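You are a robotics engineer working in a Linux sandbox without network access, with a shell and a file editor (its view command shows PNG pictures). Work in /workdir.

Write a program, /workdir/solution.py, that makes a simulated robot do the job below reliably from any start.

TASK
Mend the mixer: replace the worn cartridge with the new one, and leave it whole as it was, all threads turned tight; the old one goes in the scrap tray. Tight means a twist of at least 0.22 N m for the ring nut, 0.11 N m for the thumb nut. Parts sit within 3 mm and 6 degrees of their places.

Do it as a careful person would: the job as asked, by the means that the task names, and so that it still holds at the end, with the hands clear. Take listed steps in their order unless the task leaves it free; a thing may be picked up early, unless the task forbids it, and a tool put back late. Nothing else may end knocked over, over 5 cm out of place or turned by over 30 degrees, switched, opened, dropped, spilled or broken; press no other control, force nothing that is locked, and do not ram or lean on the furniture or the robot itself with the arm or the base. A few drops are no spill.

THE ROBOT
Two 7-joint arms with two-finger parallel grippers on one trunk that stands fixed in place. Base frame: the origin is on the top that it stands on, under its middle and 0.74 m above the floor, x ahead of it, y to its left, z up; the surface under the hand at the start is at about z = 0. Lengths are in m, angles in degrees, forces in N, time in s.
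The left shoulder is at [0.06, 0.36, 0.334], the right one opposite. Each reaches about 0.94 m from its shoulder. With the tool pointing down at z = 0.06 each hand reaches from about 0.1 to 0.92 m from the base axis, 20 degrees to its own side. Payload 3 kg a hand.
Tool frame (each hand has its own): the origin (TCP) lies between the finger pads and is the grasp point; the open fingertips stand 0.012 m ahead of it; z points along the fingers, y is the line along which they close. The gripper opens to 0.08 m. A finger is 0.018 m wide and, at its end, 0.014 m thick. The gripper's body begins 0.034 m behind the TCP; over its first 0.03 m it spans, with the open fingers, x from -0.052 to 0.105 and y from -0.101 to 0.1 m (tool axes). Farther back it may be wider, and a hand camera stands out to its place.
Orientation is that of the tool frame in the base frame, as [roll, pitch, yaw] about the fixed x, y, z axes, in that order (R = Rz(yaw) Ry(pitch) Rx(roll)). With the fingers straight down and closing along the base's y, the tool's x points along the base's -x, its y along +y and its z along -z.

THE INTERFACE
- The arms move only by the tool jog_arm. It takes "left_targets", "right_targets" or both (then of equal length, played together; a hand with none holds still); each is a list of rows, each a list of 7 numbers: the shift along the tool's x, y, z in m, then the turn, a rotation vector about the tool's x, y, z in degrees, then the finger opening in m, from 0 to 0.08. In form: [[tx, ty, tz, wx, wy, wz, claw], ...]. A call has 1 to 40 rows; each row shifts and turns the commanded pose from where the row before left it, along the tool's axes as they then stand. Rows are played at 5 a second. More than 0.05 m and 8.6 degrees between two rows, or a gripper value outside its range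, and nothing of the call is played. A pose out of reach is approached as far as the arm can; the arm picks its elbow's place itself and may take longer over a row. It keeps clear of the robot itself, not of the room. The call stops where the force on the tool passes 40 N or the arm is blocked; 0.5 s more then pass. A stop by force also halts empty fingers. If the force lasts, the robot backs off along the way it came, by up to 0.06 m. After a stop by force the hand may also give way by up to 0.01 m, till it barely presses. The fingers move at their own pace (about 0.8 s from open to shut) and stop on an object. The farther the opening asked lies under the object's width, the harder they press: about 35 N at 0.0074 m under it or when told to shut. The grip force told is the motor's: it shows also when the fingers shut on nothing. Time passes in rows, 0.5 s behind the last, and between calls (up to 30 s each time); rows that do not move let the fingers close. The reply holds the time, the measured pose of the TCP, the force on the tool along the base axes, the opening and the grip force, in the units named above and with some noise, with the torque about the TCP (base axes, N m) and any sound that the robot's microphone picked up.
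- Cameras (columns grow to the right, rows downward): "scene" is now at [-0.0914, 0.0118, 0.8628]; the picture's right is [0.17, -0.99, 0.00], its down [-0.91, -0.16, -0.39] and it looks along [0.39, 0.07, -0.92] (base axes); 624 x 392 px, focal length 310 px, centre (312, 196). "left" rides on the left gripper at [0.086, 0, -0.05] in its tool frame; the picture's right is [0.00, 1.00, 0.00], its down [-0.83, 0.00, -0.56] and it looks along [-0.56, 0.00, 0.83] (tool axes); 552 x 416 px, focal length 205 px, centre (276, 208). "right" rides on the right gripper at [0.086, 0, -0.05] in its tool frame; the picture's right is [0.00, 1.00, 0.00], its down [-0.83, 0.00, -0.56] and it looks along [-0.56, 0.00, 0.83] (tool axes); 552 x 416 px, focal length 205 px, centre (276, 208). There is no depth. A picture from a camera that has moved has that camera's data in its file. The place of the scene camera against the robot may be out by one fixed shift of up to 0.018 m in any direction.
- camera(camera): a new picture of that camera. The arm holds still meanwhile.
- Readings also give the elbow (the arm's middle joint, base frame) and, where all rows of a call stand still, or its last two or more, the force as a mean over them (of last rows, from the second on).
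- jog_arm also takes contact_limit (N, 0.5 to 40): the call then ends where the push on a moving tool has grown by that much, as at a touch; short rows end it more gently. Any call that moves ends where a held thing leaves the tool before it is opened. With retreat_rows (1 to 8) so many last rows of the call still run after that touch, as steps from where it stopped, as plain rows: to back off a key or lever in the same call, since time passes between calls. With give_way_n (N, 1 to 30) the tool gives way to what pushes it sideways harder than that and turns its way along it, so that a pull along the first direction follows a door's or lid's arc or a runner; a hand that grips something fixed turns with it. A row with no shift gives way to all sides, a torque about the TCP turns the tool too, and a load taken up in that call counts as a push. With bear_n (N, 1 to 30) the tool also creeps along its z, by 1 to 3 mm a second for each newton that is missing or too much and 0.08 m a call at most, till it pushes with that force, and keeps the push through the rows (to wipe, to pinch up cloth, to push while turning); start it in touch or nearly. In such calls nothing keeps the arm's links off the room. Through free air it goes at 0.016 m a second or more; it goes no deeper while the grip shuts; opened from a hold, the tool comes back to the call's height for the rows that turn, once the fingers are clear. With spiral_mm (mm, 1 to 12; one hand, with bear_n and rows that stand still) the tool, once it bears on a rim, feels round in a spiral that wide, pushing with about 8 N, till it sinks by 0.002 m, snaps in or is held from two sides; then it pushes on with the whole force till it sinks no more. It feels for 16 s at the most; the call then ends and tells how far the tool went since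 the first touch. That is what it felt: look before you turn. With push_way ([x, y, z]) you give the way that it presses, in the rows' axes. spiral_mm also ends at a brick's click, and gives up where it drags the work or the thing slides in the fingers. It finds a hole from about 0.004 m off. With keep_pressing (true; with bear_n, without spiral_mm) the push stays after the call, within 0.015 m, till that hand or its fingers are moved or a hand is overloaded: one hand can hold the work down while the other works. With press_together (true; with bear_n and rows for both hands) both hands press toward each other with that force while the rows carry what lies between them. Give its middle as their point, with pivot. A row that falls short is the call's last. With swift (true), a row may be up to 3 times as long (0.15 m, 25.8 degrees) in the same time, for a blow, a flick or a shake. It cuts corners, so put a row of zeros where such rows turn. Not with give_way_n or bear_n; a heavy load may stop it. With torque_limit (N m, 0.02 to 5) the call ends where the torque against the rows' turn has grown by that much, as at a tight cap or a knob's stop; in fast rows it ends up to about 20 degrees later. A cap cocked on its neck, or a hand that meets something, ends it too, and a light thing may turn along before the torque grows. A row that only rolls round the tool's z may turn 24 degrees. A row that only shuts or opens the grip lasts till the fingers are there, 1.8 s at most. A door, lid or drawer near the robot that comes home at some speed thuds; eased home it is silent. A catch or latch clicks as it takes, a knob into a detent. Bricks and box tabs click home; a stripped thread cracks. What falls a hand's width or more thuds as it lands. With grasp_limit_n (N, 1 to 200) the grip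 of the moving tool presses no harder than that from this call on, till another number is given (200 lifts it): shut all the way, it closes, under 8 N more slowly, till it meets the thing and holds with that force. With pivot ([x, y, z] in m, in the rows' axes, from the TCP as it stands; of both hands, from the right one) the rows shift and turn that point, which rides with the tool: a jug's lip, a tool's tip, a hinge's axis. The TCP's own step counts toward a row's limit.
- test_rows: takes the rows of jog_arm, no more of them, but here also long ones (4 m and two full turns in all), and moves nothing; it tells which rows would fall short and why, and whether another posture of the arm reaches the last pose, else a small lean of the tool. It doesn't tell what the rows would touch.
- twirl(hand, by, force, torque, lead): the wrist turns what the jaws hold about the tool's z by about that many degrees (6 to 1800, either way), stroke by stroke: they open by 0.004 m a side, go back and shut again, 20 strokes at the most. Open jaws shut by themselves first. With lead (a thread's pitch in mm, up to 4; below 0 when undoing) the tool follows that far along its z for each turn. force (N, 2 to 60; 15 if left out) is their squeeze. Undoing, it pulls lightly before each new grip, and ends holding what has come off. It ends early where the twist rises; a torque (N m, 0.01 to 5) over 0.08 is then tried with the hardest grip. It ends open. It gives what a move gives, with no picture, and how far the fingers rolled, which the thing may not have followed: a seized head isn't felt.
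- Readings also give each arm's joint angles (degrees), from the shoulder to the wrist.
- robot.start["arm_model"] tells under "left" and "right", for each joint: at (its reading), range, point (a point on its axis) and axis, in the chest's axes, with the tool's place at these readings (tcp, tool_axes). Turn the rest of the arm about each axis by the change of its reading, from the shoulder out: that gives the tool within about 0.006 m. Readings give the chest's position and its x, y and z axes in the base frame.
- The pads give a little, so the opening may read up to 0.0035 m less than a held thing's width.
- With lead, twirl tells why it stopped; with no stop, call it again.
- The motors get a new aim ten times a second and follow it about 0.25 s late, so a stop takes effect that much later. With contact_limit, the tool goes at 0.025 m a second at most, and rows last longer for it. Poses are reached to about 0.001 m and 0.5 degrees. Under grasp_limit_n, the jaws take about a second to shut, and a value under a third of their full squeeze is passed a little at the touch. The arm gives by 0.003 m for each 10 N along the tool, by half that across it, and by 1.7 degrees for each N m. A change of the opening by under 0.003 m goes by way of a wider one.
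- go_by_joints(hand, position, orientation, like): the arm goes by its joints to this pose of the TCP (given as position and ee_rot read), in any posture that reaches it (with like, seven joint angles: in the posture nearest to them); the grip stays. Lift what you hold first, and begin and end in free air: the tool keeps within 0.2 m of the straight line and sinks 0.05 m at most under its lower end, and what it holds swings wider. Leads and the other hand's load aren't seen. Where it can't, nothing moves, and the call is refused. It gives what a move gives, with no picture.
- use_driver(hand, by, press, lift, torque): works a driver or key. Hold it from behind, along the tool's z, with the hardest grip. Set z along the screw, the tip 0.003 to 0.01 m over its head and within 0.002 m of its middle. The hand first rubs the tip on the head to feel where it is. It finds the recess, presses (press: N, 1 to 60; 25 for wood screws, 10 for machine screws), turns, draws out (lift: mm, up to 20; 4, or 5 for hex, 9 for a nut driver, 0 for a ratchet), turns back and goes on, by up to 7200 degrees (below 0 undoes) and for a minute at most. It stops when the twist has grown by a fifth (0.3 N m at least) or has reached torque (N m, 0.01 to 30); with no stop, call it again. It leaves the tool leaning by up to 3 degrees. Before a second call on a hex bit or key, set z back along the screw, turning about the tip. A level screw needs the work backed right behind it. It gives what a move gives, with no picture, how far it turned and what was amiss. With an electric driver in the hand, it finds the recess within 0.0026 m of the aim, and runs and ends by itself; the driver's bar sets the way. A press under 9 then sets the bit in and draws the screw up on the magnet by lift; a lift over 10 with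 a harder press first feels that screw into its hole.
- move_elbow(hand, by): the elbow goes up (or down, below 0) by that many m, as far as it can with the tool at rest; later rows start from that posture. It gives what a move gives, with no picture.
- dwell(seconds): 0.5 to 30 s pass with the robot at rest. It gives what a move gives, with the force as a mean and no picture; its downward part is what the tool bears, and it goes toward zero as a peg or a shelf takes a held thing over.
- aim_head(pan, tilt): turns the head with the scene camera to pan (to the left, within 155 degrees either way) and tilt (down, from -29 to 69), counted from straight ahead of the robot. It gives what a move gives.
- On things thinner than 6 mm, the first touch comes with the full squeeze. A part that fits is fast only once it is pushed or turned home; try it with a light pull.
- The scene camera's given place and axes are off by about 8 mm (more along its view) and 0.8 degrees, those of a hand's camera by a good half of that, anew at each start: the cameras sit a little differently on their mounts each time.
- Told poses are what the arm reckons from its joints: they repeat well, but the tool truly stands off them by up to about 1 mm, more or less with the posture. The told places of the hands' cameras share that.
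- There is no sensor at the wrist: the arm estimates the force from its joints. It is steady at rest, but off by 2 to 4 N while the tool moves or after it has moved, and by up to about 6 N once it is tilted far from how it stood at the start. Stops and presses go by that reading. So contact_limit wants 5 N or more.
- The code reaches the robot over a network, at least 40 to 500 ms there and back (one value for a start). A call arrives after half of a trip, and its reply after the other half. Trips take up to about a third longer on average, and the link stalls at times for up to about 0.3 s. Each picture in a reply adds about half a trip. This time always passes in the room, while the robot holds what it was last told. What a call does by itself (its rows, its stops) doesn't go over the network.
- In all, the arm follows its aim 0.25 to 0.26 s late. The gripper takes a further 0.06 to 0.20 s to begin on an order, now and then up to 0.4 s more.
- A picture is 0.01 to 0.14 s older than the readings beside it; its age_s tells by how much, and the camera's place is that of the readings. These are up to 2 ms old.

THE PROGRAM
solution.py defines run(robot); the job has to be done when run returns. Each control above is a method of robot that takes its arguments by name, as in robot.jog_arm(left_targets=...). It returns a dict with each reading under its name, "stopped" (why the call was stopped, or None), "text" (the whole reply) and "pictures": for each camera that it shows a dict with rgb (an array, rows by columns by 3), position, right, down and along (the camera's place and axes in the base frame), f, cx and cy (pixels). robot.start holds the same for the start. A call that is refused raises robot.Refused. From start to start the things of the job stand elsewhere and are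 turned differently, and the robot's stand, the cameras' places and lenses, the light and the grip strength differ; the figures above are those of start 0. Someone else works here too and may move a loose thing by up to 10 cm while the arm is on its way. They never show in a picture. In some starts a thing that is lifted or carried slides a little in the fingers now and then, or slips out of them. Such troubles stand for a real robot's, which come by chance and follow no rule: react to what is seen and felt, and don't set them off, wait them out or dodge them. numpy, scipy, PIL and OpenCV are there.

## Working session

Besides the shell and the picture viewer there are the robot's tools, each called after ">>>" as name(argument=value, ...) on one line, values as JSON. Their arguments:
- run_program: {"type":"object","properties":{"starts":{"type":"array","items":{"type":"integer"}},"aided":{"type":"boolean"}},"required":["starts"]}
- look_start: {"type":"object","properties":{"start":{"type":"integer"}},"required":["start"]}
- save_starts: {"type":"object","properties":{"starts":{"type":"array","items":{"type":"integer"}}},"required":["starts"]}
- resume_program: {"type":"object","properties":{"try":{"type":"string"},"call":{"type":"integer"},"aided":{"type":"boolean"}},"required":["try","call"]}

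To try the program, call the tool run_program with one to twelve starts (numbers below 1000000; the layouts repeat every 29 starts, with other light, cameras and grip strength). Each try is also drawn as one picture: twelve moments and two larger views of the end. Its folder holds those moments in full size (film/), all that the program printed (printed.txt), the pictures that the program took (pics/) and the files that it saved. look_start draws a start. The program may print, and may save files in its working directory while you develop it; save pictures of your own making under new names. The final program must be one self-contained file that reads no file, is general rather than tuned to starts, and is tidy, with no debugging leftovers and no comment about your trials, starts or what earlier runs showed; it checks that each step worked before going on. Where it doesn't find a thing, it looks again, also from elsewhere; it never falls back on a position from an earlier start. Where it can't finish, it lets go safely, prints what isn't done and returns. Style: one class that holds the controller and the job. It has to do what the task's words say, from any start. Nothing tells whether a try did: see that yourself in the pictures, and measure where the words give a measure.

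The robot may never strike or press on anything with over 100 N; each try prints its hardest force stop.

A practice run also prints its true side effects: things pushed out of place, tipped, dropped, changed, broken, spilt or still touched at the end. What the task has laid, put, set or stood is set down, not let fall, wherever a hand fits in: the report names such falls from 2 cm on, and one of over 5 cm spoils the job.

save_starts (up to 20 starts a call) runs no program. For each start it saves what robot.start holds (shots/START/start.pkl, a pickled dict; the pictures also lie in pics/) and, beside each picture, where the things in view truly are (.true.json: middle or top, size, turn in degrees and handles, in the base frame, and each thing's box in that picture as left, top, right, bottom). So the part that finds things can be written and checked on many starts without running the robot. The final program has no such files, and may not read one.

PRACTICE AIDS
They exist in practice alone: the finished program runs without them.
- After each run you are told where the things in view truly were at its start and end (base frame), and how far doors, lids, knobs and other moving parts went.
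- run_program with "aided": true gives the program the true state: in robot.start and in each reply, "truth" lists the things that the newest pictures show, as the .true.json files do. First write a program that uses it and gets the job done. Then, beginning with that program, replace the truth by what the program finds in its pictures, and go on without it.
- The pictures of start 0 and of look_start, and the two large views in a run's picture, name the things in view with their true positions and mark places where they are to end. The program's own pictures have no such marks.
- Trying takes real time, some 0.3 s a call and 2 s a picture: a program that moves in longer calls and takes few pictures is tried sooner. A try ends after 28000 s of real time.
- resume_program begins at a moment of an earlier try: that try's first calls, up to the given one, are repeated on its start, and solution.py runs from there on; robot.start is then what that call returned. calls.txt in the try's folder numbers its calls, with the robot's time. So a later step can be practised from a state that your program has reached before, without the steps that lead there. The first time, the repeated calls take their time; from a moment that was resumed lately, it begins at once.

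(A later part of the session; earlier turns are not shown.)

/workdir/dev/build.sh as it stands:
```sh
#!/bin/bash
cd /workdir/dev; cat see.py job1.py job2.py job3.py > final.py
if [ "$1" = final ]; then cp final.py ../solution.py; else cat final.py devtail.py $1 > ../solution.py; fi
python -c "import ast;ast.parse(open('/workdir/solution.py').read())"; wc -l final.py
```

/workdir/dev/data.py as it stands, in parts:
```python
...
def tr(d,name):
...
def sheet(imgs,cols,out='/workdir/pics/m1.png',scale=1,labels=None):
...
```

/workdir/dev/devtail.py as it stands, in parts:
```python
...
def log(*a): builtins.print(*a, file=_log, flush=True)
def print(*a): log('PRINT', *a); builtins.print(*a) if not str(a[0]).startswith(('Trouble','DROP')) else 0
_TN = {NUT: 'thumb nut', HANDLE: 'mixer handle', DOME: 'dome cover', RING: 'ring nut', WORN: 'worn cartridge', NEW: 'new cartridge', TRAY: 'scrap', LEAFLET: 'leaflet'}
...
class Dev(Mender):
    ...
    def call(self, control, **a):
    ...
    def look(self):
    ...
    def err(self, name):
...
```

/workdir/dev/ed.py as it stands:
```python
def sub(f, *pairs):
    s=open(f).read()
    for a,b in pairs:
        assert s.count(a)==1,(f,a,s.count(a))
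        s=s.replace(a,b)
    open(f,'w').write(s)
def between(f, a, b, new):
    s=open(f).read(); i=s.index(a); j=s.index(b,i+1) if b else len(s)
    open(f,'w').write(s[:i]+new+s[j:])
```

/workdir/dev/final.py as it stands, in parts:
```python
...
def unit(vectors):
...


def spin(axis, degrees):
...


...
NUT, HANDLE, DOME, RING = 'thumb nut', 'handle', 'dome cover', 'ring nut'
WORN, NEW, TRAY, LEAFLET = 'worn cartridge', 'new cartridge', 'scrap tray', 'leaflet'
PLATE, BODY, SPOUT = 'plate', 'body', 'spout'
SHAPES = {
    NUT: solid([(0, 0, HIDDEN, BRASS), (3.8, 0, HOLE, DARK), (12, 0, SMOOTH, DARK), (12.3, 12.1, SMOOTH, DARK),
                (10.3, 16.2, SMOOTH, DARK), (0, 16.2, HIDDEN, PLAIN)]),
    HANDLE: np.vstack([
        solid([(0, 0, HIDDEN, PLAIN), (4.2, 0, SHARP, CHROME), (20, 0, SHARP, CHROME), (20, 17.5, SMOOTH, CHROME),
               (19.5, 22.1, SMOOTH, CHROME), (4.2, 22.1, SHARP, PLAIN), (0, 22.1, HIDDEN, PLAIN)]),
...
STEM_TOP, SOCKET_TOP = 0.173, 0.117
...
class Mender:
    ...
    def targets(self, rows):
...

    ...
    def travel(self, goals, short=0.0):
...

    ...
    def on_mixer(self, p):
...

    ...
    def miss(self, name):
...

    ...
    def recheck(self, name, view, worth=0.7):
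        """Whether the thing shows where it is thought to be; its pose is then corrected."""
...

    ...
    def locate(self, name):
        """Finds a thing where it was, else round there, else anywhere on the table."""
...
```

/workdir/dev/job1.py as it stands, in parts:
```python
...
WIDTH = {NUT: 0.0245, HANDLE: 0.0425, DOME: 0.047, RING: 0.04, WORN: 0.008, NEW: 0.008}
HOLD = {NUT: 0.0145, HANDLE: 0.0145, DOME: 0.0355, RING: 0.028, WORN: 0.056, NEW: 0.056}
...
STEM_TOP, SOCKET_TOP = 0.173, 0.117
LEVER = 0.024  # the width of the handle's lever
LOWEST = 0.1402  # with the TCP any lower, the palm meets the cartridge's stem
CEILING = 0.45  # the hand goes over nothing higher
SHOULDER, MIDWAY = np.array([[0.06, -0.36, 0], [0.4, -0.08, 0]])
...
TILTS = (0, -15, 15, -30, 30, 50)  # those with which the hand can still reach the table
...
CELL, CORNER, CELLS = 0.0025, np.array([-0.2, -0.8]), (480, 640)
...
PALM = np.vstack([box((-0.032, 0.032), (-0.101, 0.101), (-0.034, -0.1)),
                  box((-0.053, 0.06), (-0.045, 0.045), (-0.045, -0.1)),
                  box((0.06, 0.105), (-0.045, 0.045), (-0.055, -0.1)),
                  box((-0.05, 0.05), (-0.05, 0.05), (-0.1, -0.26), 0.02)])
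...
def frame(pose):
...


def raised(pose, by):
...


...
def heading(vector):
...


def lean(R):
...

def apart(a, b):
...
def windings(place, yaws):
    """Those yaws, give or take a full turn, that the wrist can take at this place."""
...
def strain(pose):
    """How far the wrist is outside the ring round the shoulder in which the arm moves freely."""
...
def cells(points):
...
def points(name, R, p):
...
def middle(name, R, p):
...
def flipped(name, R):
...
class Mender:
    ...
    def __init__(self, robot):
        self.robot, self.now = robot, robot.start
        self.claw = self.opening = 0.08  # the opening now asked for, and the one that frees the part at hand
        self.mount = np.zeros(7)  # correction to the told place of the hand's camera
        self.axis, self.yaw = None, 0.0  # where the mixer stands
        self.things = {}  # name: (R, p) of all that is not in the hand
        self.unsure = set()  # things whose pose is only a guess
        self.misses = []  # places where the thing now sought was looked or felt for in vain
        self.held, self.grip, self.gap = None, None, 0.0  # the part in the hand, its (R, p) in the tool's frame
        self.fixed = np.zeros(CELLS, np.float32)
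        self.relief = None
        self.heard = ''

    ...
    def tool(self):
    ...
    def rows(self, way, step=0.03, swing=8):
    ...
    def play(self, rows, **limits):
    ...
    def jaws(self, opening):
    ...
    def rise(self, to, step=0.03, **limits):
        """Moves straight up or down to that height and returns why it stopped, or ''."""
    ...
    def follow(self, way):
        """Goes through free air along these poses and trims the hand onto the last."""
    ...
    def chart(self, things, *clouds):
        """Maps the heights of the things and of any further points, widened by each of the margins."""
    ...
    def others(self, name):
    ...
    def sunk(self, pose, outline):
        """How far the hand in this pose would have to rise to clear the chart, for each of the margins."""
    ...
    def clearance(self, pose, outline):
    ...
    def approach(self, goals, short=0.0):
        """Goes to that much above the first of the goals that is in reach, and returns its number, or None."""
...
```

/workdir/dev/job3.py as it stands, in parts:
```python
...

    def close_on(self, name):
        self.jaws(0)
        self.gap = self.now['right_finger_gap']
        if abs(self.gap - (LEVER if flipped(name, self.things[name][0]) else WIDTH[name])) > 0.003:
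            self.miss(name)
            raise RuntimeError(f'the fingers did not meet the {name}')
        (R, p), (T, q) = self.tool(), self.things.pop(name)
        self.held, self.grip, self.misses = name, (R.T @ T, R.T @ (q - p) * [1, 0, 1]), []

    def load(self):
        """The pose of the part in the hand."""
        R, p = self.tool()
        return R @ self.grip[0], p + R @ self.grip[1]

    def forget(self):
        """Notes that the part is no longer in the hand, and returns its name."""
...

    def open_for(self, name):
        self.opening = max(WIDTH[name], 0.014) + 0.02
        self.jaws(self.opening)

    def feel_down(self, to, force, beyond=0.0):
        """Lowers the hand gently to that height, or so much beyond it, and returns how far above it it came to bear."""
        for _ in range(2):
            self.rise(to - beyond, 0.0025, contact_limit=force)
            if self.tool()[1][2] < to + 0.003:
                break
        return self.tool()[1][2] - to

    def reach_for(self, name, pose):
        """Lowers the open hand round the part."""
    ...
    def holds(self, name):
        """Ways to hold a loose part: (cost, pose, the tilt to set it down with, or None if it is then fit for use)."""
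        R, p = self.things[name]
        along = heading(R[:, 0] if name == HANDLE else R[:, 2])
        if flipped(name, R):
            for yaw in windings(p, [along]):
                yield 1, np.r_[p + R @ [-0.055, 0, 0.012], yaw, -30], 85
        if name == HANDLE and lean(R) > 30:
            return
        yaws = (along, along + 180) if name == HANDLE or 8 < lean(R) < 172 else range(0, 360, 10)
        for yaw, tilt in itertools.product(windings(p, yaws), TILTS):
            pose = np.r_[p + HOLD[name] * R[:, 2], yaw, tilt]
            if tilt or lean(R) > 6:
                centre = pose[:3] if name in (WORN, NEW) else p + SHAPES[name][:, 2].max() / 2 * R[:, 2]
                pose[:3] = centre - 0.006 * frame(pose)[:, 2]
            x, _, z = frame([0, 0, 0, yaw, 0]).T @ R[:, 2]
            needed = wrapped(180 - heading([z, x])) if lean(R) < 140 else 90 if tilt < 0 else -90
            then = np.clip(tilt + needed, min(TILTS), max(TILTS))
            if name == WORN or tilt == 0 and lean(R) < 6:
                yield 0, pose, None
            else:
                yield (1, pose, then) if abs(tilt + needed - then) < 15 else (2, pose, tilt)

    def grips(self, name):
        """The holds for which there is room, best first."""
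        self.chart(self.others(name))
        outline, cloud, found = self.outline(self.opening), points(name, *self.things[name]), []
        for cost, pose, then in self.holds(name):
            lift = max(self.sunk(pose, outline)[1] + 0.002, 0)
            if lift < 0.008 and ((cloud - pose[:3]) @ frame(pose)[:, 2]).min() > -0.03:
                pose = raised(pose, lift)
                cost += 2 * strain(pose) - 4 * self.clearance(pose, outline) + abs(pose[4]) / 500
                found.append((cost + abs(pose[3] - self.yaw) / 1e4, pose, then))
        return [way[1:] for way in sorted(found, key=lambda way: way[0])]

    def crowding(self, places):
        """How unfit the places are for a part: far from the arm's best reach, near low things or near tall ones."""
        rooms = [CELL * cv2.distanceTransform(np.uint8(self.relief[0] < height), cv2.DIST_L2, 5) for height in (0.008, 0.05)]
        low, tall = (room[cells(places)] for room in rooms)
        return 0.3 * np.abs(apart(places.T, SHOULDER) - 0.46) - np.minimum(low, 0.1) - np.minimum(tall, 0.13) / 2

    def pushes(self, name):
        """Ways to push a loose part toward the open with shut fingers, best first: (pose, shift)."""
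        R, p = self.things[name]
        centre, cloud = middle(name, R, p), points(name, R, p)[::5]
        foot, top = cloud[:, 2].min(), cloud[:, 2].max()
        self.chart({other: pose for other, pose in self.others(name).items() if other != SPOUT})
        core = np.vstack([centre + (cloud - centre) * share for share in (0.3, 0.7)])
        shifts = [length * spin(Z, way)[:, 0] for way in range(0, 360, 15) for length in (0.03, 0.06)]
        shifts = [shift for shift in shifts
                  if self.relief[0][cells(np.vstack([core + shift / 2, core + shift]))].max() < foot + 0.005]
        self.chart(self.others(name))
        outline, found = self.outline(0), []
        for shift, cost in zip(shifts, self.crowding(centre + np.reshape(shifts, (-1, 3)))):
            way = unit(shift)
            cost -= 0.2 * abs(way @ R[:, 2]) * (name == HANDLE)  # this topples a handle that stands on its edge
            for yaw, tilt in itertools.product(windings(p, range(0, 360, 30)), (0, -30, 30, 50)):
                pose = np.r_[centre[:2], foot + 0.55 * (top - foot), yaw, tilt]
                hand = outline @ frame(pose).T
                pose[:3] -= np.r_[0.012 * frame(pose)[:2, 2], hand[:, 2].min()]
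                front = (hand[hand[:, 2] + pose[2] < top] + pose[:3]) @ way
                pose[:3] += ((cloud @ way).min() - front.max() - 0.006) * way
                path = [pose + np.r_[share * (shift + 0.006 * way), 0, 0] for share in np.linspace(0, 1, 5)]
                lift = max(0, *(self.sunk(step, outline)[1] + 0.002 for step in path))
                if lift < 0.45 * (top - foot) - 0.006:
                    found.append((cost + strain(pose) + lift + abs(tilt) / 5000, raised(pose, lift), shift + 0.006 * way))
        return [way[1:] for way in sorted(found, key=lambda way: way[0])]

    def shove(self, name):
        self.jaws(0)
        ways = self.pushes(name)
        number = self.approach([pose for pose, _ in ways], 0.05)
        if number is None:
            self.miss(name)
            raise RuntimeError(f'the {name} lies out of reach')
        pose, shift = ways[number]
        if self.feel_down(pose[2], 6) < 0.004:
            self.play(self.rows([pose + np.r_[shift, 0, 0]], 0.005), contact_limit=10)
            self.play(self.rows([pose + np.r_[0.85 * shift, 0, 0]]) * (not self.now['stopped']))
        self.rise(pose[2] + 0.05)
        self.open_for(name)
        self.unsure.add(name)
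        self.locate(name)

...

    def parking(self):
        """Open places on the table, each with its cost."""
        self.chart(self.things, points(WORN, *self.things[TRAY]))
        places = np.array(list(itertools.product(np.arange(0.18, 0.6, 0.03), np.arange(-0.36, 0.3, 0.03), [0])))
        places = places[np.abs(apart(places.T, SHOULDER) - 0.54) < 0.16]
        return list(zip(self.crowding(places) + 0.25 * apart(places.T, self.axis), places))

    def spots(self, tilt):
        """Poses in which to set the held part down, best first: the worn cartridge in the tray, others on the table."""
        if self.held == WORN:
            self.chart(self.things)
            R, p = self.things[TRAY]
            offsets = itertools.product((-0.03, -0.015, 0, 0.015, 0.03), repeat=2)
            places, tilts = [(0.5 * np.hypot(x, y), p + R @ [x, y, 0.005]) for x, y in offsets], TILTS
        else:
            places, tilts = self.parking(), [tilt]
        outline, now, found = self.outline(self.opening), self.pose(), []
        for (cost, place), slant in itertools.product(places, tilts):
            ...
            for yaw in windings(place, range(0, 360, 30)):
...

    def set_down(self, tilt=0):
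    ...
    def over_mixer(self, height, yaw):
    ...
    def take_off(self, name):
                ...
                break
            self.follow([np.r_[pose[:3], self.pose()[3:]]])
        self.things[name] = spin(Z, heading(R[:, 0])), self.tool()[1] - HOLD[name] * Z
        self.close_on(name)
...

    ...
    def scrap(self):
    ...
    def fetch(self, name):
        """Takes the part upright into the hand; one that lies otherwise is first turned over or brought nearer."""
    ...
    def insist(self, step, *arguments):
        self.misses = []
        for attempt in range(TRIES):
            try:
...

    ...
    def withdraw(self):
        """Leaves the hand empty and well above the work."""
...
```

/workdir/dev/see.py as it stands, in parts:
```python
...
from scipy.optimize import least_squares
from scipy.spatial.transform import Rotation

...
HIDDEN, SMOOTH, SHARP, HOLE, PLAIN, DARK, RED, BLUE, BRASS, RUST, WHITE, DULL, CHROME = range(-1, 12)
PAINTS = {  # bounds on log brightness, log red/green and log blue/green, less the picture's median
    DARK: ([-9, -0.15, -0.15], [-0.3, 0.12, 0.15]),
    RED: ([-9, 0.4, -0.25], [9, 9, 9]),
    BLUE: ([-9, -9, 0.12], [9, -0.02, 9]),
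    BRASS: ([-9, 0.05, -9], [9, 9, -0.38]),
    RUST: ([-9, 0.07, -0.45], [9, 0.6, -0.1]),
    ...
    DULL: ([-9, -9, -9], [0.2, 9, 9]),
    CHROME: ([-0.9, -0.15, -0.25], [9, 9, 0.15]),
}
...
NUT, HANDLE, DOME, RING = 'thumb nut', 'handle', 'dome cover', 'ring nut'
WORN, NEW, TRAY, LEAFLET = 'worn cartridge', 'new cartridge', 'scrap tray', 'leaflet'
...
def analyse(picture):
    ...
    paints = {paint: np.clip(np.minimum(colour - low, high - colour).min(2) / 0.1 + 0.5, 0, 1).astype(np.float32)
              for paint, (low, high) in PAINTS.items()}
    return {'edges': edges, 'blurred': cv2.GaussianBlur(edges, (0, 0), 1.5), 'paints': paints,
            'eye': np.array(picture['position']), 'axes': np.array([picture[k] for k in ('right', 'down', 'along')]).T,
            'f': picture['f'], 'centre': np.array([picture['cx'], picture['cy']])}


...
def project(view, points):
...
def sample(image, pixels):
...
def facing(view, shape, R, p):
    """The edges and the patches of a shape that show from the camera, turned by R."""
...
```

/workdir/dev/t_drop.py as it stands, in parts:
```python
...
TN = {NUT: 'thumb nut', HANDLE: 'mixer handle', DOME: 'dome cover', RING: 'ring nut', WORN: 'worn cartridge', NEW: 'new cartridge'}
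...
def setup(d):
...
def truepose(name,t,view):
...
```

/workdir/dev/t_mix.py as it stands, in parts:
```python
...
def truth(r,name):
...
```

```bash
cd /workdir/dev; python - <<'EOF'
from ed import *
sub('job1.py',("""LEVER = 0.024  # the width of the handle's lever
""","""LEVER = 0.024  # the width of the handle's lever
SLACKS = (0.022, 0.009)  # how much wider than a part the fingers open: in the open, and where room is short
"""),
("""        self.misses = []  # places where the thing now sought was looked or felt for in vain
""","""        self.misses = []  # places where the thing now sought was looked or felt for in vain
        self.shoves = []  # places toward which it has been pushed
"""))
between('job3.py','    def close_on(self, name):','    def load(self):','''    def width(self, name):
        return LEVER if flipped(name, self.things[name][0]) else WIDTH[name]

    def close_on(self, name):
        self.jaws(0)
        self.gap = self.now['right_finger_gap']
        if abs(self.gap - self.width(name)) > 0.003:
            self.miss(name)
            raise RuntimeError(f'the fingers did not meet the {name}')
        (R, p), (T, q) = self.tool(), self.things.pop(name)
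        self.held, self.grip, self.misses, self.shoves = name, (R.T @ T, R.T @ (q - p) * [1, 0, 1]), [], []

''')
between('job3.py','    def open_for(self, name):','    def feel_down(','''    def open_for(self, name, slack=SLACKS[0]):
        self.opening = self.width(name) + slack
        self.jaws(self.opening)

''')
between('job3.py','        yaws = (along, along + 180) if name == HANDLE','            x, _, z = frame(','''        yaws = (along, along + 180) if name == HANDLE or 8 < lean(R) < 172 else range(0, 360, 10)
        stem = name in (WORN, NEW)
        for yaw, tilt, out in itertools.product(windings(p, yaws), TILTS, (0, 0.012) if stem and lean(R) > 8 else [0]):
            pose = np.r_[p + (HOLD[name] + out) * R[:, 2], yaw, tilt]
            if tilt or lean(R) > 6:
                centre = pose[:3] if stem else p + SHAPES[name][:, 2].max() / 2 * R[:, 2]
                pose[:3] = centre - 0.006 * frame(pose)[:, 2]
''')
between('job3.py','    def grips(self, name):','    def crowding(','''    def grips(self, name):
        """The holds for which there is room, best first: (pose, slack, the tilt to set the part down with)."""
        self.chart(self.others(name))
        cloud, found = points(name, *self.things[name]), []
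        outlines = {slack: self.outline(self.width(name) + slack) for slack in SLACKS}
        for (cost, pose, then), slack in itertools.product(self.holds(name), SLACKS):
            lift = max(self.sunk(pose, outlines[slack])[1] + 0.002, 0)
            if lift < 0.008 and ((cloud - pose[:3]) @ frame(pose)[:, 2]).min() > -0.03:
                pose = raised(pose, lift)
                cost += 2 * strain(pose) - 4 * self.clearance(pose, outlines[slack]) - 5 * slack + abs(pose[4]) / 500
                found.append((cost + abs(pose[3] - self.yaw) / 1e4, pose, slack, then))
        return [way[1:] for way in sorted(found, key=lambda way: way[0])]

''')
between('job3.py','    def crowding(','    def parking(','''    def crowding(self, places):
        """How unfit the places are for a part: far from the arm's best reach, near low things or near tall ones."""
        rooms = [CELL * cv2.distanceTransform(np.uint8(self.relief[0] < height), cv2.DIST_L2, 5) for height in (0.008, 0.05)]
        low, tall = (room[cells(places)] for room in rooms)
        off = np.abs(apart(places.T, SHOULDER) - 0.48)
        return np.maximum(0.3 * off, 2 * off - 0.36) - np.minimum(low, 0.1) - np.minimum(tall, 0.13) / 2

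    def lanes(self, name):
        """For each direction in which a loose part can slide: the direction, and (length, cost) for each length."""
        R, p = self.things[name]
        centre, cloud = middle(name, R, p), points(name, R, p)[::5]
        core = np.vstack([centre + (cloud - centre) * share for share in (0.3, 0.7)])
        ways, lengths = [spin(Z, angle)[:, 0] for angle in range(0, 360, 15)], np.arange(0.02, 0.11, 0.02)
        ends = np.array([[centre + length * way for length in lengths] for way in ways])
        self.chart({other: pose for other, pose in self.others(name).items() if other != SPOUT})
        free = [[self.relief[0][cells(core + end - centre)].max() < cloud[:, 2].min() + 0.005 for end in row] for row in ends]
        self.chart(self.others(name))
        costs = self.crowding(ends.reshape(-1, 3)).reshape(len(ways), -1) + 0.1 * lengths
        costs += 0.03 * sum(apart(ends.T, place).T < 0.015 for place in self.shoves)
        for way, cost, clear in zip(ways, costs, np.cumprod(free, 1)):
            # Along its axis a lying part does not roll, and a handle that stands on its edge topples.
            cost -= (0.2 if name == HANDLE else 0.02) * abs(way @ R[:, 2])
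            yield way, list(zip(lengths, cost))[:clear.sum()]

    def pushes(self, name):
        """Ways to push a loose part toward the open with shut fingers, best first: (pose, shift, the part's goal)."""
        R, p = self.things[name]
        centre, cloud = middle(name, R, p), points(name, R, p)
        foot, top = cloud[:, 2].min(), cloud[:, 2].max()
        levels = [0.6 * top] if name == HANDLE and 45 < lean(R) < 135 else [foot + 0.004, foot + 0.014]
        outline, found = self.outline(0), []
        for (way, lane), level in itertools.product(self.lanes(name), levels):
            met = cloud[(cloud[:, 2] > level + 0.003) & (np.abs((cloud - centre) @ np.cross(Z, way)) < 0.012)]
            for yaw, tilt in itertools.product(windings(p, range(0, 360, 30)) * (len(met) > 0), TILTS):
                pose = np.r_[centre[:2], level, yaw, tilt]
                hand = outline @ frame(pose).T
                pose[:3] -= np.r_[0.012 * frame(pose)[:2, 2], hand[:, 2].min()]
                ahead = np.where(hand[:, 2] + pose[2] < top + 0.004, (hand + pose[:3]) @ way, -np.inf)
                pose[:3] += ((met @ way).min() - ahead.max() - 0.006) * way
                if ahead.argmax() < len(PALM) or self.sunk(pose, outline)[1] > -0.002:
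                    continue
                for length, cost in lane:
                    shift = np.r_[(length + 0.006) * way, 0, 0]
                    if self.sunk(pose + shift, outline)[1] > -0.002:
                        break
                    found.append((cost + strain(pose) + level + abs(tilt) / 5000, pose, shift, centre + length * way))
        return [way[1:] for way in sorted(found, key=lambda way: way[0])]

    def shove(self, name):
        self.jaws(0)
        ways = self.pushes(name)
        number = self.approach([way[0] for way in ways], 0.05)
        if number is None:
            self.miss(name)
            raise RuntimeError(f'the {name} lies out of reach')
        pose, shift, goal = ways[number]
        self.shoves.append(goal)
        if self.feel_down(pose[2], 6) < 0.004:
            self.play(self.rows([pose + shift], 0.005), contact_limit=10)
            self.play(self.rows([self.pose() - 0.004 * unit(shift)]))
        self.rise(pose[2] + 0.05)
        self.open_for(name)
        self.unsure.add(name)
        self.locate(name)

    def pick(self, name):
        """Takes a loose part up; returns the tilt to set it down with, or None if it is fit for use."""
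        self.open_for(name)
        for _ in range(5):
            ways, (R, p) = self.grips(name), self.things[name]
            short = max(points(name, R, p)[:, 2].max() - HOLD[name] + 0.035, 0.045)
            number = self.approach([way[0] for way in ways], short)
            if number is not None:
                break
            self.shove(name)
        else:
            raise RuntimeError(f'there is no room to take the {name}')
        pose, slack, then = ways[number]
        if not self.recheck(name, self.look(), 1 if then is None else 0.8):
            self.miss(name)
            raise RuntimeError(f'the {name} is no longer where it was')
        T, q = self.things[name]
        pose = np.r_[q + T @ R.T @ (pose[:3] - p), pose[3] + heading((T @ R.T)[:, 0]), pose[4]]
        self.open_for(name, slack)
        self.follow([raised(pose, short)])
        self.reach_for(name, pose)
        self.close_on(name)
        self.rise(pose[2] + 0.04)
        return then

''')
sub('job3.py',("outline, now, found = self.outline(self.opening), self.pose(), []","outline, now, found = self.outline(WIDTH[self.held] + SLACKS[0]), self.pose(), []"),
("""                break
            self.follow([np.r_[pose[:3], self.pose()[3:]]])""","""                break
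            self.open_for(name)
            self.follow([np.r_[pose[:3], self.pose()[3:]]])"""),
("""            self.rise(to - beyond, 0.0025, contact_limit=force)""","""            self.rise(to - beyond, 0.0015 if beyond else 0.0025, contact_limit=force)"""),
("        self.misses = []\n        for attempt","        self.misses, self.shoves = [], []\n        for attempt"))
EOF
./build.sh; cat > t_tmp.py <<'EOF'
from t_drop import *
import time
for r,k,name in (('037_start2',34,NEW),('037_start10',26,NEW),('037_start22',38,NEW),('037_start13',33,RING),('037_start1',14,HANDLE),('037_start22',14,HANDLE),('037_start22',26,DOME),('037_start4',29,DOME),('037_start9',34,WORN),('037_start6',21,WORN),('037_start11',33,DOME),('037_start7',24,DOME),('037_start14',22,WORN),('037_start13',20,WORN),('037_start10',21,WORN),('037_start1',41,HANDLE),('038_start30',60,WORN),('038_start40',70,WORN),('038_start38',51,HANDLE)):
    d=load(glob.glob(f'/workdir/runs/{r}/v{k:03d}*')[0]); j,v=setup(d)
    s,R,p=truepose(name,tr(d,TN[name]),v); j.things[name]=R,p
    g=j.grips(name); t=time.time(); P=j.pushes(name)
    print(r,name,'lean %.0f'%lean(R),middle(name,R,p).round(3),'axis',j.axis[:2].round(3),'grips',len(g),g and (g[0][0][3:].round(),g[0][1:]),'| pushes',len(P),P and (P[0][0].round(3),P[0][1][:2].round(3)),'%.1fs'%(time.time()-t))
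EOF
python t_tmp.py
```

```text
1144 final.py
037_start2 new cartridge lean 90 [0.227 0.185 0.012] axis [0.321 0.23 ] grips 0 [] | pushes 11 (array([  0.274,   0.151,   0.029, 240.   ,  30.   ]), array([-0.023,  0.013])) 0.6s
037_start10 new cartridge lean 92 [0.337 0.144 0.023] axis [0.373 0.18 ] grips 0 [] | pushes 3 (array([  0.394,   0.123,   0.04 ,  90.   , -30.   ]), array([-0.025,  0.007])) 0.6s
037_start22 new cartridge lean 91 [0.303 0.041 0.013] axis [0.372 0.08 ] grips 0 [] | pushes 8 (array([  0.303,  -0.014,   0.029,  90.   , -15.   ]), array([0.   , 0.026])) 0.6s
037_start13 ring nut lean 88 [0.137 0.275 0.02 ] axis [0.322 0.23 ] grips 0 [] | pushes 0 [] 0.4s
037_start1 handle lean 179 [ 0.258 -0.047  0.012] axis [0.372 0.08 ] grips 2 (array([  0., -30.]), (0.022, 85)) | pushes 3175 (array([ 0.341, -0.025,  0.017, 90.   ,  0.   ]), array([-0.025, -0.007])) 1.3s
037_start22 handle lean 173 [0.281 0.108 0.01 ] axis [0.372 0.08 ] grips 0 [] | pushes 21 (array([ 0.313,  0.173,  0.024, 90.   , 50.   ]), array([-0.033, -0.057])) 0.6s
037_start22 dome cover lean 89 [0.467 0.097 0.022] axis [0.372 0.08 ] grips 0 [] | pushes 19 (array([  0.47 ,   0.156,   0.025, -30.   ,  15.   ]), array([-0.   , -0.046])) 0.4s
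037_start4 dome cover lean 90 [ 0.374 -0.073  0.027] axis [0.322 0.181] grips 0 [] | pushes 17 (array([  0.374,  -0.112,   0.031,  90.   , -15.   ]), array([0.   , 0.046])) 0.4s
037_start9 worn cartridge lean 91 [ 0.096 -0.151  0.013] axis [0.322 0.129] grips 4 (array([136.,  15.]), (0.022, None)) | pushes 938 (array([ 0.045, -0.163,  0.02 , 30.   , 30.   ]), array([0.102, 0.027])) 0.9s
037_start6 worn cartridge lean 89 [0.511 0.151 0.013] axis [0.371 0.08 ] grips 0 [] | pushes 160 (array([  0.527,   0.133,   0.029, 150.   ,  30.   ]), array([-0.075,  0.075])) 0.6s
037_start11 dome cover lean 9 [0.037 0.244 0.02 ] axis [0.322 0.18 ] grips 0 [] | pushes 0 [] 0.5s
037_start7 dome cover lean 2 [ 0.407 -0.026  0.018] axis [0.372 0.08 ] grips 14 (array([-30.,   0.]), (0.022, None)) | pushes 5 (array([  0.369,  -0.048,   0.026,  30.   , -30.   ]), array([0.023, 0.013])) 0.5s
037_start14 worn cartridge lean 88 [0.468 0.013 0.016] axis [0.323 0.13 ] grips 0 [] | pushes 2 (array([  0.52 ,  -0.043,   0.02 ,  60.   , -15.   ]), array([-0.018,  0.018])) 0.6s
037_start13 worn cartridge lean 87 [0.311 0.086 0.014] axis [0.322 0.23 ] grips 10 (array([15.,  0.]), (0.022, None)) | pushes 145 (array([ 0.388,  0.086,  0.016, 90.   ,  0.   ]), array([-0.046,  0.   ])) 0.7s
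037_start10 worn cartridge lean 89 [0.271 0.048 0.015] axis [0.373 0.18 ] grips 0 [] | pushes 545 (array([ 0.325,  0.051,  0.02 , 90.   , 15.   ]), array([-0.046,  0.   ])) 0.8s
037_start1 handle lean 86 [0.272 0.139 0.013] axis [0.372 0.08 ] grips 0 [] | pushes 0 [] 0.3s
038_start30 worn cartridge lean 87 [ 0.394 -0.111  0.015] axis [0.372 0.08 ] grips 0 [] | pushes 213 (array([ 0.474, -0.111,  0.017, 90.   ,  0.   ]), array([-0.106,  0.   ])) 0.6s
038_start40 worn cartridge lean 94 [ 0.297 -0.068  0.011] axis [0.322 0.18 ] grips 0 [] | pushes 123 (array([  0.226,  -0.105,   0.017, 120.   ,  15.   ]), array([0.092, 0.053])) 0.6s
038_start38 handle lean 179 [0.162 0.385 0.008] axis [0.321 0.13 ] grips 0 [] | pushes 16 (array([  0.167,   0.455,   0.027, 210.   , -30.   ]), array([-0.   , -0.066])) 0.6s
```

```bash
cd /workdir/dev; python - <<'EOF'
from ed import *
sub('see.py',("from scipy.spatial.transform import Rotation","from scipy.spatial import cKDTree\nfrom scipy.spatial.transform import Rotation"))
between('job3.py','        outline, found = self.outline(0), []','    def shove(','''        outline, footprint, found = self.outline(0), cKDTree(cloud[:, :2]), []
        for (way, lane), level in itertools.product(self.lanes(name), levels):
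            met = cloud[(cloud[:, 2] > level + 0.003) & (np.abs((cloud - centre) @ np.cross(Z, way)) < 0.012)]
            for yaw, tilt in itertools.product(windings(p, range(0, 360, 30)) * (len(met) > 0), TILTS):
                pose = np.r_[centre[:2], level, yaw, tilt]
                hand = outline @ frame(pose).T
                pose[:3] -= np.r_[0.012 * frame(pose)[:2, 2], hand[:, 2].min()]
                palm, tips = (piece[piece[:, 2] + pose[2] < top + 0.004] for piece in np.split(hand, [len(PALM)]))
                pose[:3] += ((met @ way).min() - ((tips + pose[:3]) @ way).max(initial=-1) - 0.006) * way
                if self.sunk(pose, outline)[1] > -0.002 or (footprint.query(palm[:, :2] + pose[:2])[0] < 0.012).any():
                    continue
                for length, cost in lane:
                    shift = np.r_[(length + 0.006) * way, 0, 0]
                    if self.sunk(pose + shift, outline)[1] > -0.002:
                        break
                    found.append((cost + strain(pose) + level + abs(tilt) / 5000, pose, shift, centre + length * way))
        return [way[1:] for way in sorted(found, key=lambda way: way[0])]

''')
sub('job3.py',("""                pose[:3] += ((met @ way).min() - ((tips + pose[:3]) @ way).max(initial=-1) - 0.006) * way
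                if self.sunk""","""                if not len(tips):
                    continue
                pose[:3] += ((met @ way).min() - ((tips + pose[:3]) @ way).max() - 0.006) * way
                if self.sunk"""))
EOF
./build.sh; python t_tmp.py | cut -c1-220; cat > t_tmp2.py <<'EOF'
from t_drop import *
def col(d):
    rgb=d['rgb'].astype(np.float32); log = np.log(cv2.GaussianBlur(rgb, (0, 0), 0.7) + 10)
    c = np.dstack([log.mean(2), log[..., 0] - log[..., 1], log[..., 2] - log[..., 1]]); return c-np.median(c[::4, ::4], (0, 1))
ims=[]
for r,k,name in (('037_start4',29,DOME),('037_start4',27,DOME),('038_start38',13,TRAY),('038_start38',16,TRAY),('038_start30',60,TRAY),('038_start40',70,TRAY),('038_start31',5,TRAY),('038_start32',5,TRAY)):
    d=load(glob.glob(f'/workdir/runs/{r}/v{k:03d}*')[0]); j,v=setup(d); c=col(d)
    R,p=truepose(name,tr(d,TN[name]),v)[1:] if name!=TRAY else j.things.get(TRAY,(None,None))
    if R is None: continue
    P=facing(v,SHAPES[name],R,p)[1]; px=project(v,P[:,:3]); s=sample(c,px[None])[0]
    print(r,k,name,np.percentile(s,[5,25,50,75,95],axis=0).T.round(2).tolist()); ims.append(d['rgb'])
sheet(ims[:4],2)
EOF
python t_tmp2.py
```

```text
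1147 final.py
037_start2 new cartridge lean 90 [0.227 0.185 0.012] axis [0.321 0.23 ] grips 0 [] | pushes 11 (array([  0.274,   0.151,   0.029, 240.   ,  30.   ]), array([-0.023,  0.013])) 0.7s
037_start10 new cartridge lean 92 [0.337 0.144 0.023] axis [0.373 0.18 ] grips 0 [] | pushes 4 (array([  0.394,   0.123,   0.04 ,  90.   , -30.   ]), array([-0.025,  0.007])) 0.7s
037_start22 new cartridge lean 91 [0.303 0.041 0.013] axis [0.372 0.08 ] grips 0 [] | pushes 9 (array([  0.303,  -0.014,   0.029,  90.   , -15.   ]), array([0.   , 0.026])) 0.7s
037_start13 ring nut lean 88 [0.137 0.275 0.02 ] axis [0.322 0.23 ] grips 0 [] | pushes 0 [] 0.7s
037_start1 handle lean 179 [ 0.258 -0.047  0.012] axis [0.372 0.08 ] grips 2 (array([  0., -30.]), (0.022, 85)) | pushes 3351 (array([ 0.341, -0.025,  0.017, 90.   ,  0.   ]), array([-0.025, -0.007])) 1.5s
037_start22 handle lean 173 [0.281 0.108 0.01 ] axis [0.372 0.08 ] grips 0 [] | pushes 22 (array([ 0.313,  0.173,  0.024, 90.   , 50.   ]), array([-0.033, -0.057])) 0.7s
037_start22 dome cover lean 89 [0.467 0.097 0.022] axis [0.372 0.08 ] grips 0 [] | pushes 24 (array([ 0.458,  0.154,  0.026, 30.   , 30.   ]), array([ 0.022, -0.083])) 0.7s
037_start4 dome cover lean 90 [ 0.374 -0.073  0.027] axis [0.322 0.181] grips 0 [] | pushes 19 (array([  0.374,  -0.112,   0.031,  90.   , -15.   ]), array([0.   , 0.046])) 0.7s
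037_start9 worn cartridge lean 91 [ 0.096 -0.151  0.013] axis [0.322 0.129] grips 4 (array([136.,  15.]), (0.022, None)) | pushes 1183 (array([  0.045,  -0.163,   0.02 , 210.   , -30.   ]), array([0.102, 0.027])) 1.1s
037_start6 worn cartridge lean 89 [0.511 0.151 0.013] axis [0.371 0.08 ] grips 0 [] | pushes 182 (array([  0.527,   0.133,   0.029, 150.   ,  30.   ]), array([-0.075,  0.075])) 0.7s
037_start11 dome cover lean 9 [0.037 0.244 0.02 ] axis [0.322 0.18 ] grips 0 [] | pushes 0 [] 0.8s
037_start7 dome cover lean 2 [ 0.407 -0.026  0.018] axis [0.372 0.08 ] grips 14 (array([-30.,   0.]), (0.022, None)) | pushes 5 (array([  0.369,  -0.048,   0.026,  30.   , -30.   ]), array([0.023, 0.013])) 0.7s
037_start14 worn cartridge lean 88 [0.468 0.013 0.016] axis [0.323 0.13 ] grips 0 [] | pushes 2 (array([  0.52 ,  -0.043,   0.02 ,  60.   , -15.   ]), array([-0.018,  0.018])) 0.7s
037_start13 worn cartridge lean 87 [0.311 0.086 0.014] axis [0.322 0.23 ] grips 10 (array([15.,  0.]), (0.022, None)) | pushes 146 (array([ 0.388,  0.086,  0.016, 90.   ,  0.   ]), array([-0.046,  0.   ])) 0.8s
037_start10 worn cartridge lean 89 [0.271 0.048 0.015] axis [0.373 0.18 ] grips 0 [] | pushes 561 (array([ 0.325,  0.051,  0.02 , 90.   , 15.   ]), array([-0.046,  0.   ])) 0.9s
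037_start1 handle lean 86 [0.272 0.139 0.013] axis [0.372 0.08 ] grips 0 [] | pushes 0 [] 0.4s
038_start30 worn cartridge lean 87 [ 0.394 -0.111  0.015] axis [0.372 0.08 ] grips 0 [] | pushes 215 (array([ 0.474, -0.111,  0.017, 90.   ,  0.   ]), array([-0.106,  0.   ])) 0.8s
038_start40 worn cartridge lean 94 [ 0.297 -0.068  0.011] axis [0.322 0.18 ] grips 0 [] | pushes 131 (array([  0.226,  -0.105,   0.017, 120.   ,  15.   ]), array([0.092, 0.053])) 0.8s
038_start38 handle lean 179 [0.162 0.385 0.008] axis [0.321 0.13 ] grips 0 [] | pushes 56 (array([  0.14 ,   0.435,   0.027, 210.   , -30.   ]), array([ 0.053, -0.092])) 0.7s
037_start4 29 dome cover [[-0.32, -0.17, 0.21, 0.23, 0.27], [-0.02, -0.02, -0.01, -0.01, 0.0], [-0.04, -0.04, -0.03, -0.02, -0.01]]
037_start4 27 dome cover [[0.0, 0.0, 0.0, 0.0, 0.0], [0.0, 0.0, 0.0, 0.0, 0.0], [0.0, 0.0, 0.0, 0.0, 0.0]]
038_start38 13 scrap tray [[-0.62, -0.49, -0.37, 0.0, 0.18], [-0.03, -0.02, -0.01, 0.0, 0.0], [-0.03, -0.02, 0.0, 0.0, 0.02]]
038_start38 16 scrap tray [[0.0, 0.0, 0.0, 0.0, 0.0], [0.0, 0.0, 0.0, 0.0, 0.0], [0.0, 0.0, 0.0, 0.0, 0.0]]
038_start30 60 scrap tray [[-1.5, -0.57, -0.45, -0.1, 0.09], [-0.02, -0.01, 0.0, 0.01, 0.07], [-0.13, -0.03, -0.01, 0.01, 0.07]]
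038_start40 70 scrap tray [[0.0, 0.0, 0.0, 0.0, 0.0], [0.0, 0.0, 0.0, 0.0, 0.0], [0.0, 0.0, 0.0, 0.0, 0.0]]
```

View /workdir/pics/m1.png

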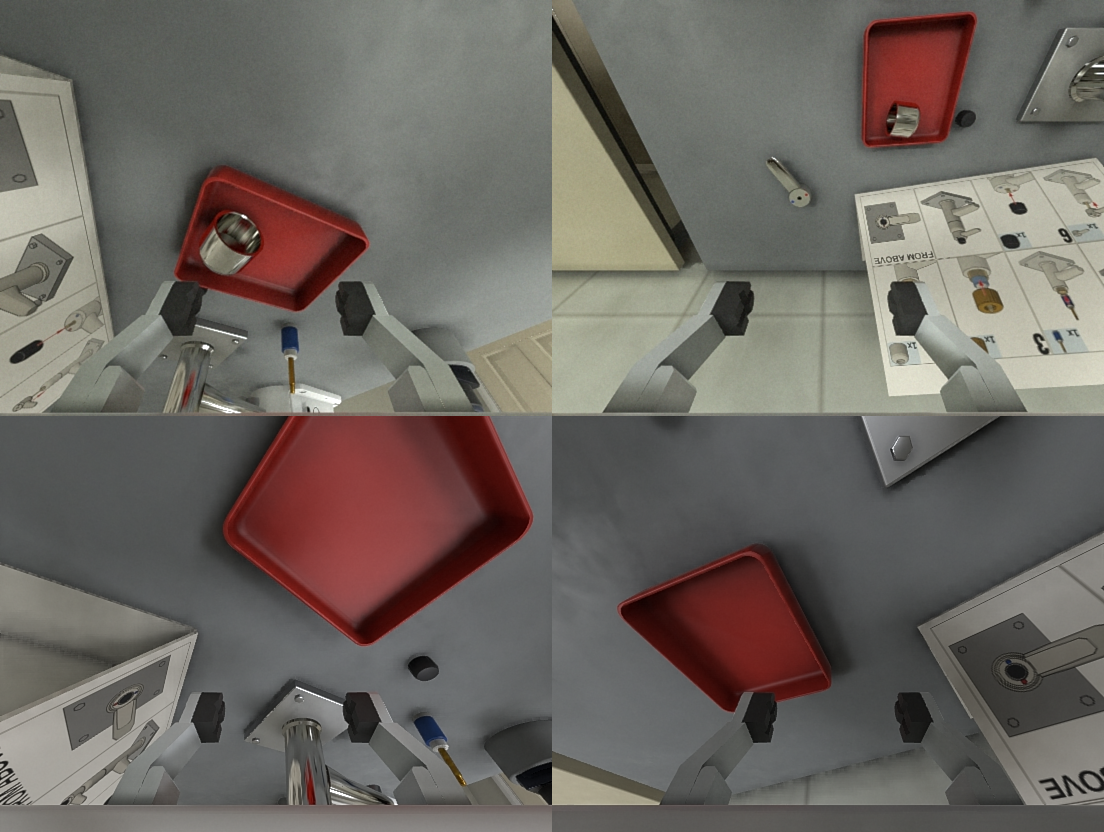

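```bash
cd /workdir/dev; sed -i 's/px=project(v,P\[:,:3\])/px=project(v,P[:,:3]+p)/' t_tmp2.py; python t_tmp2.py
```

```text
037_start4 29 dome cover [[-1.13, -0.66, -0.23, 0.03, 0.25], [0.03, 0.04, 0.19, 0.98, 1.32], [-0.27, -0.1, -0.08, -0.06, -0.02]]
037_start4 27 dome cover [[-1.06, -0.74, -0.21, -0.03, 0.18], [0.03, 0.05, 0.16, 0.95, 1.26], [-0.21, -0.08, -0.05, -0.04, -0.02]]
038_start38 13 scrap tray [[-1.25, -0.43, -0.1, -0.01, 0.04], [0.0, 0.64, 0.72, 0.84, 1.26], [-0.15, -0.04, -0.01, 0.0, 0.01]]
038_start38 16 scrap tray [[-1.17, -0.91, -0.49, -0.44, -0.23], [0.61, 0.9, 1.0, 1.04, 1.17], [-0.14, -0.1, -0.09, -0.07, -0.02]]
038_start30 60 scrap tray [[-1.42, -0.78, -0.25, -0.18, -0.12], [0.54, 0.69, 0.76, 0.83, 1.25], [-0.15, -0.05, -0.03, -0.02, 0.0]]
038_start40 70 scrap tray [[-1.43, -0.96, -0.6, -0.52, -0.44], [0.73, 0.97, 1.05, 1.11, 1.26], [-0.17, -0.11, -0.09, -0.06, -0.02]]
```

```bash
cd /workdir/dev; python - <<'EOF'
from ed import *
sub('see.py',("CHROME: ([-0.9, -0.15, -0.25], [9, 9, 0.15]),","CHROME: ([-0.9, -0.15, -0.25], [9, 0.45, 0.15]),"),
("""              for paint, (low, high) in PAINTS.items()}
""","""              for paint, (low, high) in PAINTS.items()}
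    paints[CHROME] = np.maximum(paints[CHROME], paints[RED] / 2)  # it mirrors the tray
"""))
EOF
cat > x2.py <<'EOF'

import random
class Torture(Dev):
    """Dev only: drops parts during carries, then recovers them."""
    armed = False
    def follow(self, way):
        if self.held and self.armed and len(way) > 3:
            self.armed = False
            rows = self.rows(way)[:38]; k = self.rng.randrange(max(len(rows) - 2, 1)); T = self.targets(rows[:k + 5] + [np.zeros(6)] * 2)
            for t in T[k:k + 3]: t[6] = min(self.gap + 0.008, 0.08)
            log('DROP', self.held, 'row', k, 'of', len(rows))
            self.call('jog_arm', right_targets=T); self.jaws(0)
        return super().follow(way)
    def recover(self, name):
        if name == WORN: return self.scrap()
        self.fetch(name); self.set_down()
    def trial(self, name, outward):
        if name == WORN:
            self.insist(self.take_off, WORN) if self.on_mixer(self.things[WORN][1]) else self.insist(lambda: (self.locate(WORN), self.pick(WORN)))
            outward = True
        else: self.insist(self.fetch, name)
        try:
            self.armed = not outward
            self.travel(self.over_mixer(STEM_TOP + HOLD[name] + 0.015 - 0.056 * (name in (WORN, NEW)), self.yaw))
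            self.armed = True
            self.set_down()
        except RuntimeError as e: log('PRINT dropped:', e)
        self.armed = False; t0 = self.now['time_s']; c0 = time.process_time()
        self.insist(self.locate, name)
        t = dict(self.truth.get(_TN[name], {})); e = self.err(name)
        try: self.insist(self.recover, name); ok = True
        except RuntimeError as ex: ok = False
        print('RESULT', name, 'landed', t.get('centre'), 'tilt', t.get('tilt'), 'OK' if ok else 'FAILED', 'in %.0f s cpu %.0f' % (self.now['time_s'] - t0, time.process_time() - c0), e)
        return ok
    def run(self):
        self.rng = random.Random(int(self.robot.start['pictures']['scene']['rgb'].sum()))
        self.insist(self.stow_left_arm); self.insist(self.survey)
        for name in (NUT, HANDLE, DOME, RING): self.insist(self.remove, name)
        self.insist(self.locate, TRAY)
        names = [NEW, RING, DOME, HANDLE, NUT]; self.rng.shuffle(names)
        for name in [WORN] + names:
            log('TRIAL', name)
            try: self.trial(name, self.rng.random() < 0.5)
            except RuntimeError as e: print('RESULT', name, 'LOST', e)
            if self.held: self.forget(); self.jaws(0.06)
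        self.withdraw()
def run(robot):
    j = Torture(robot)
    try: j.run()
    except Exception: print(traceback.format_exc())
    print('t', j.now['time_s'], 'pictures', j.n, 'lowest elbow', j.elbow, 'cpu %.0f' % time.process_time())
EOF
./build.sh x2.py
```

```text
1148 final.py
```

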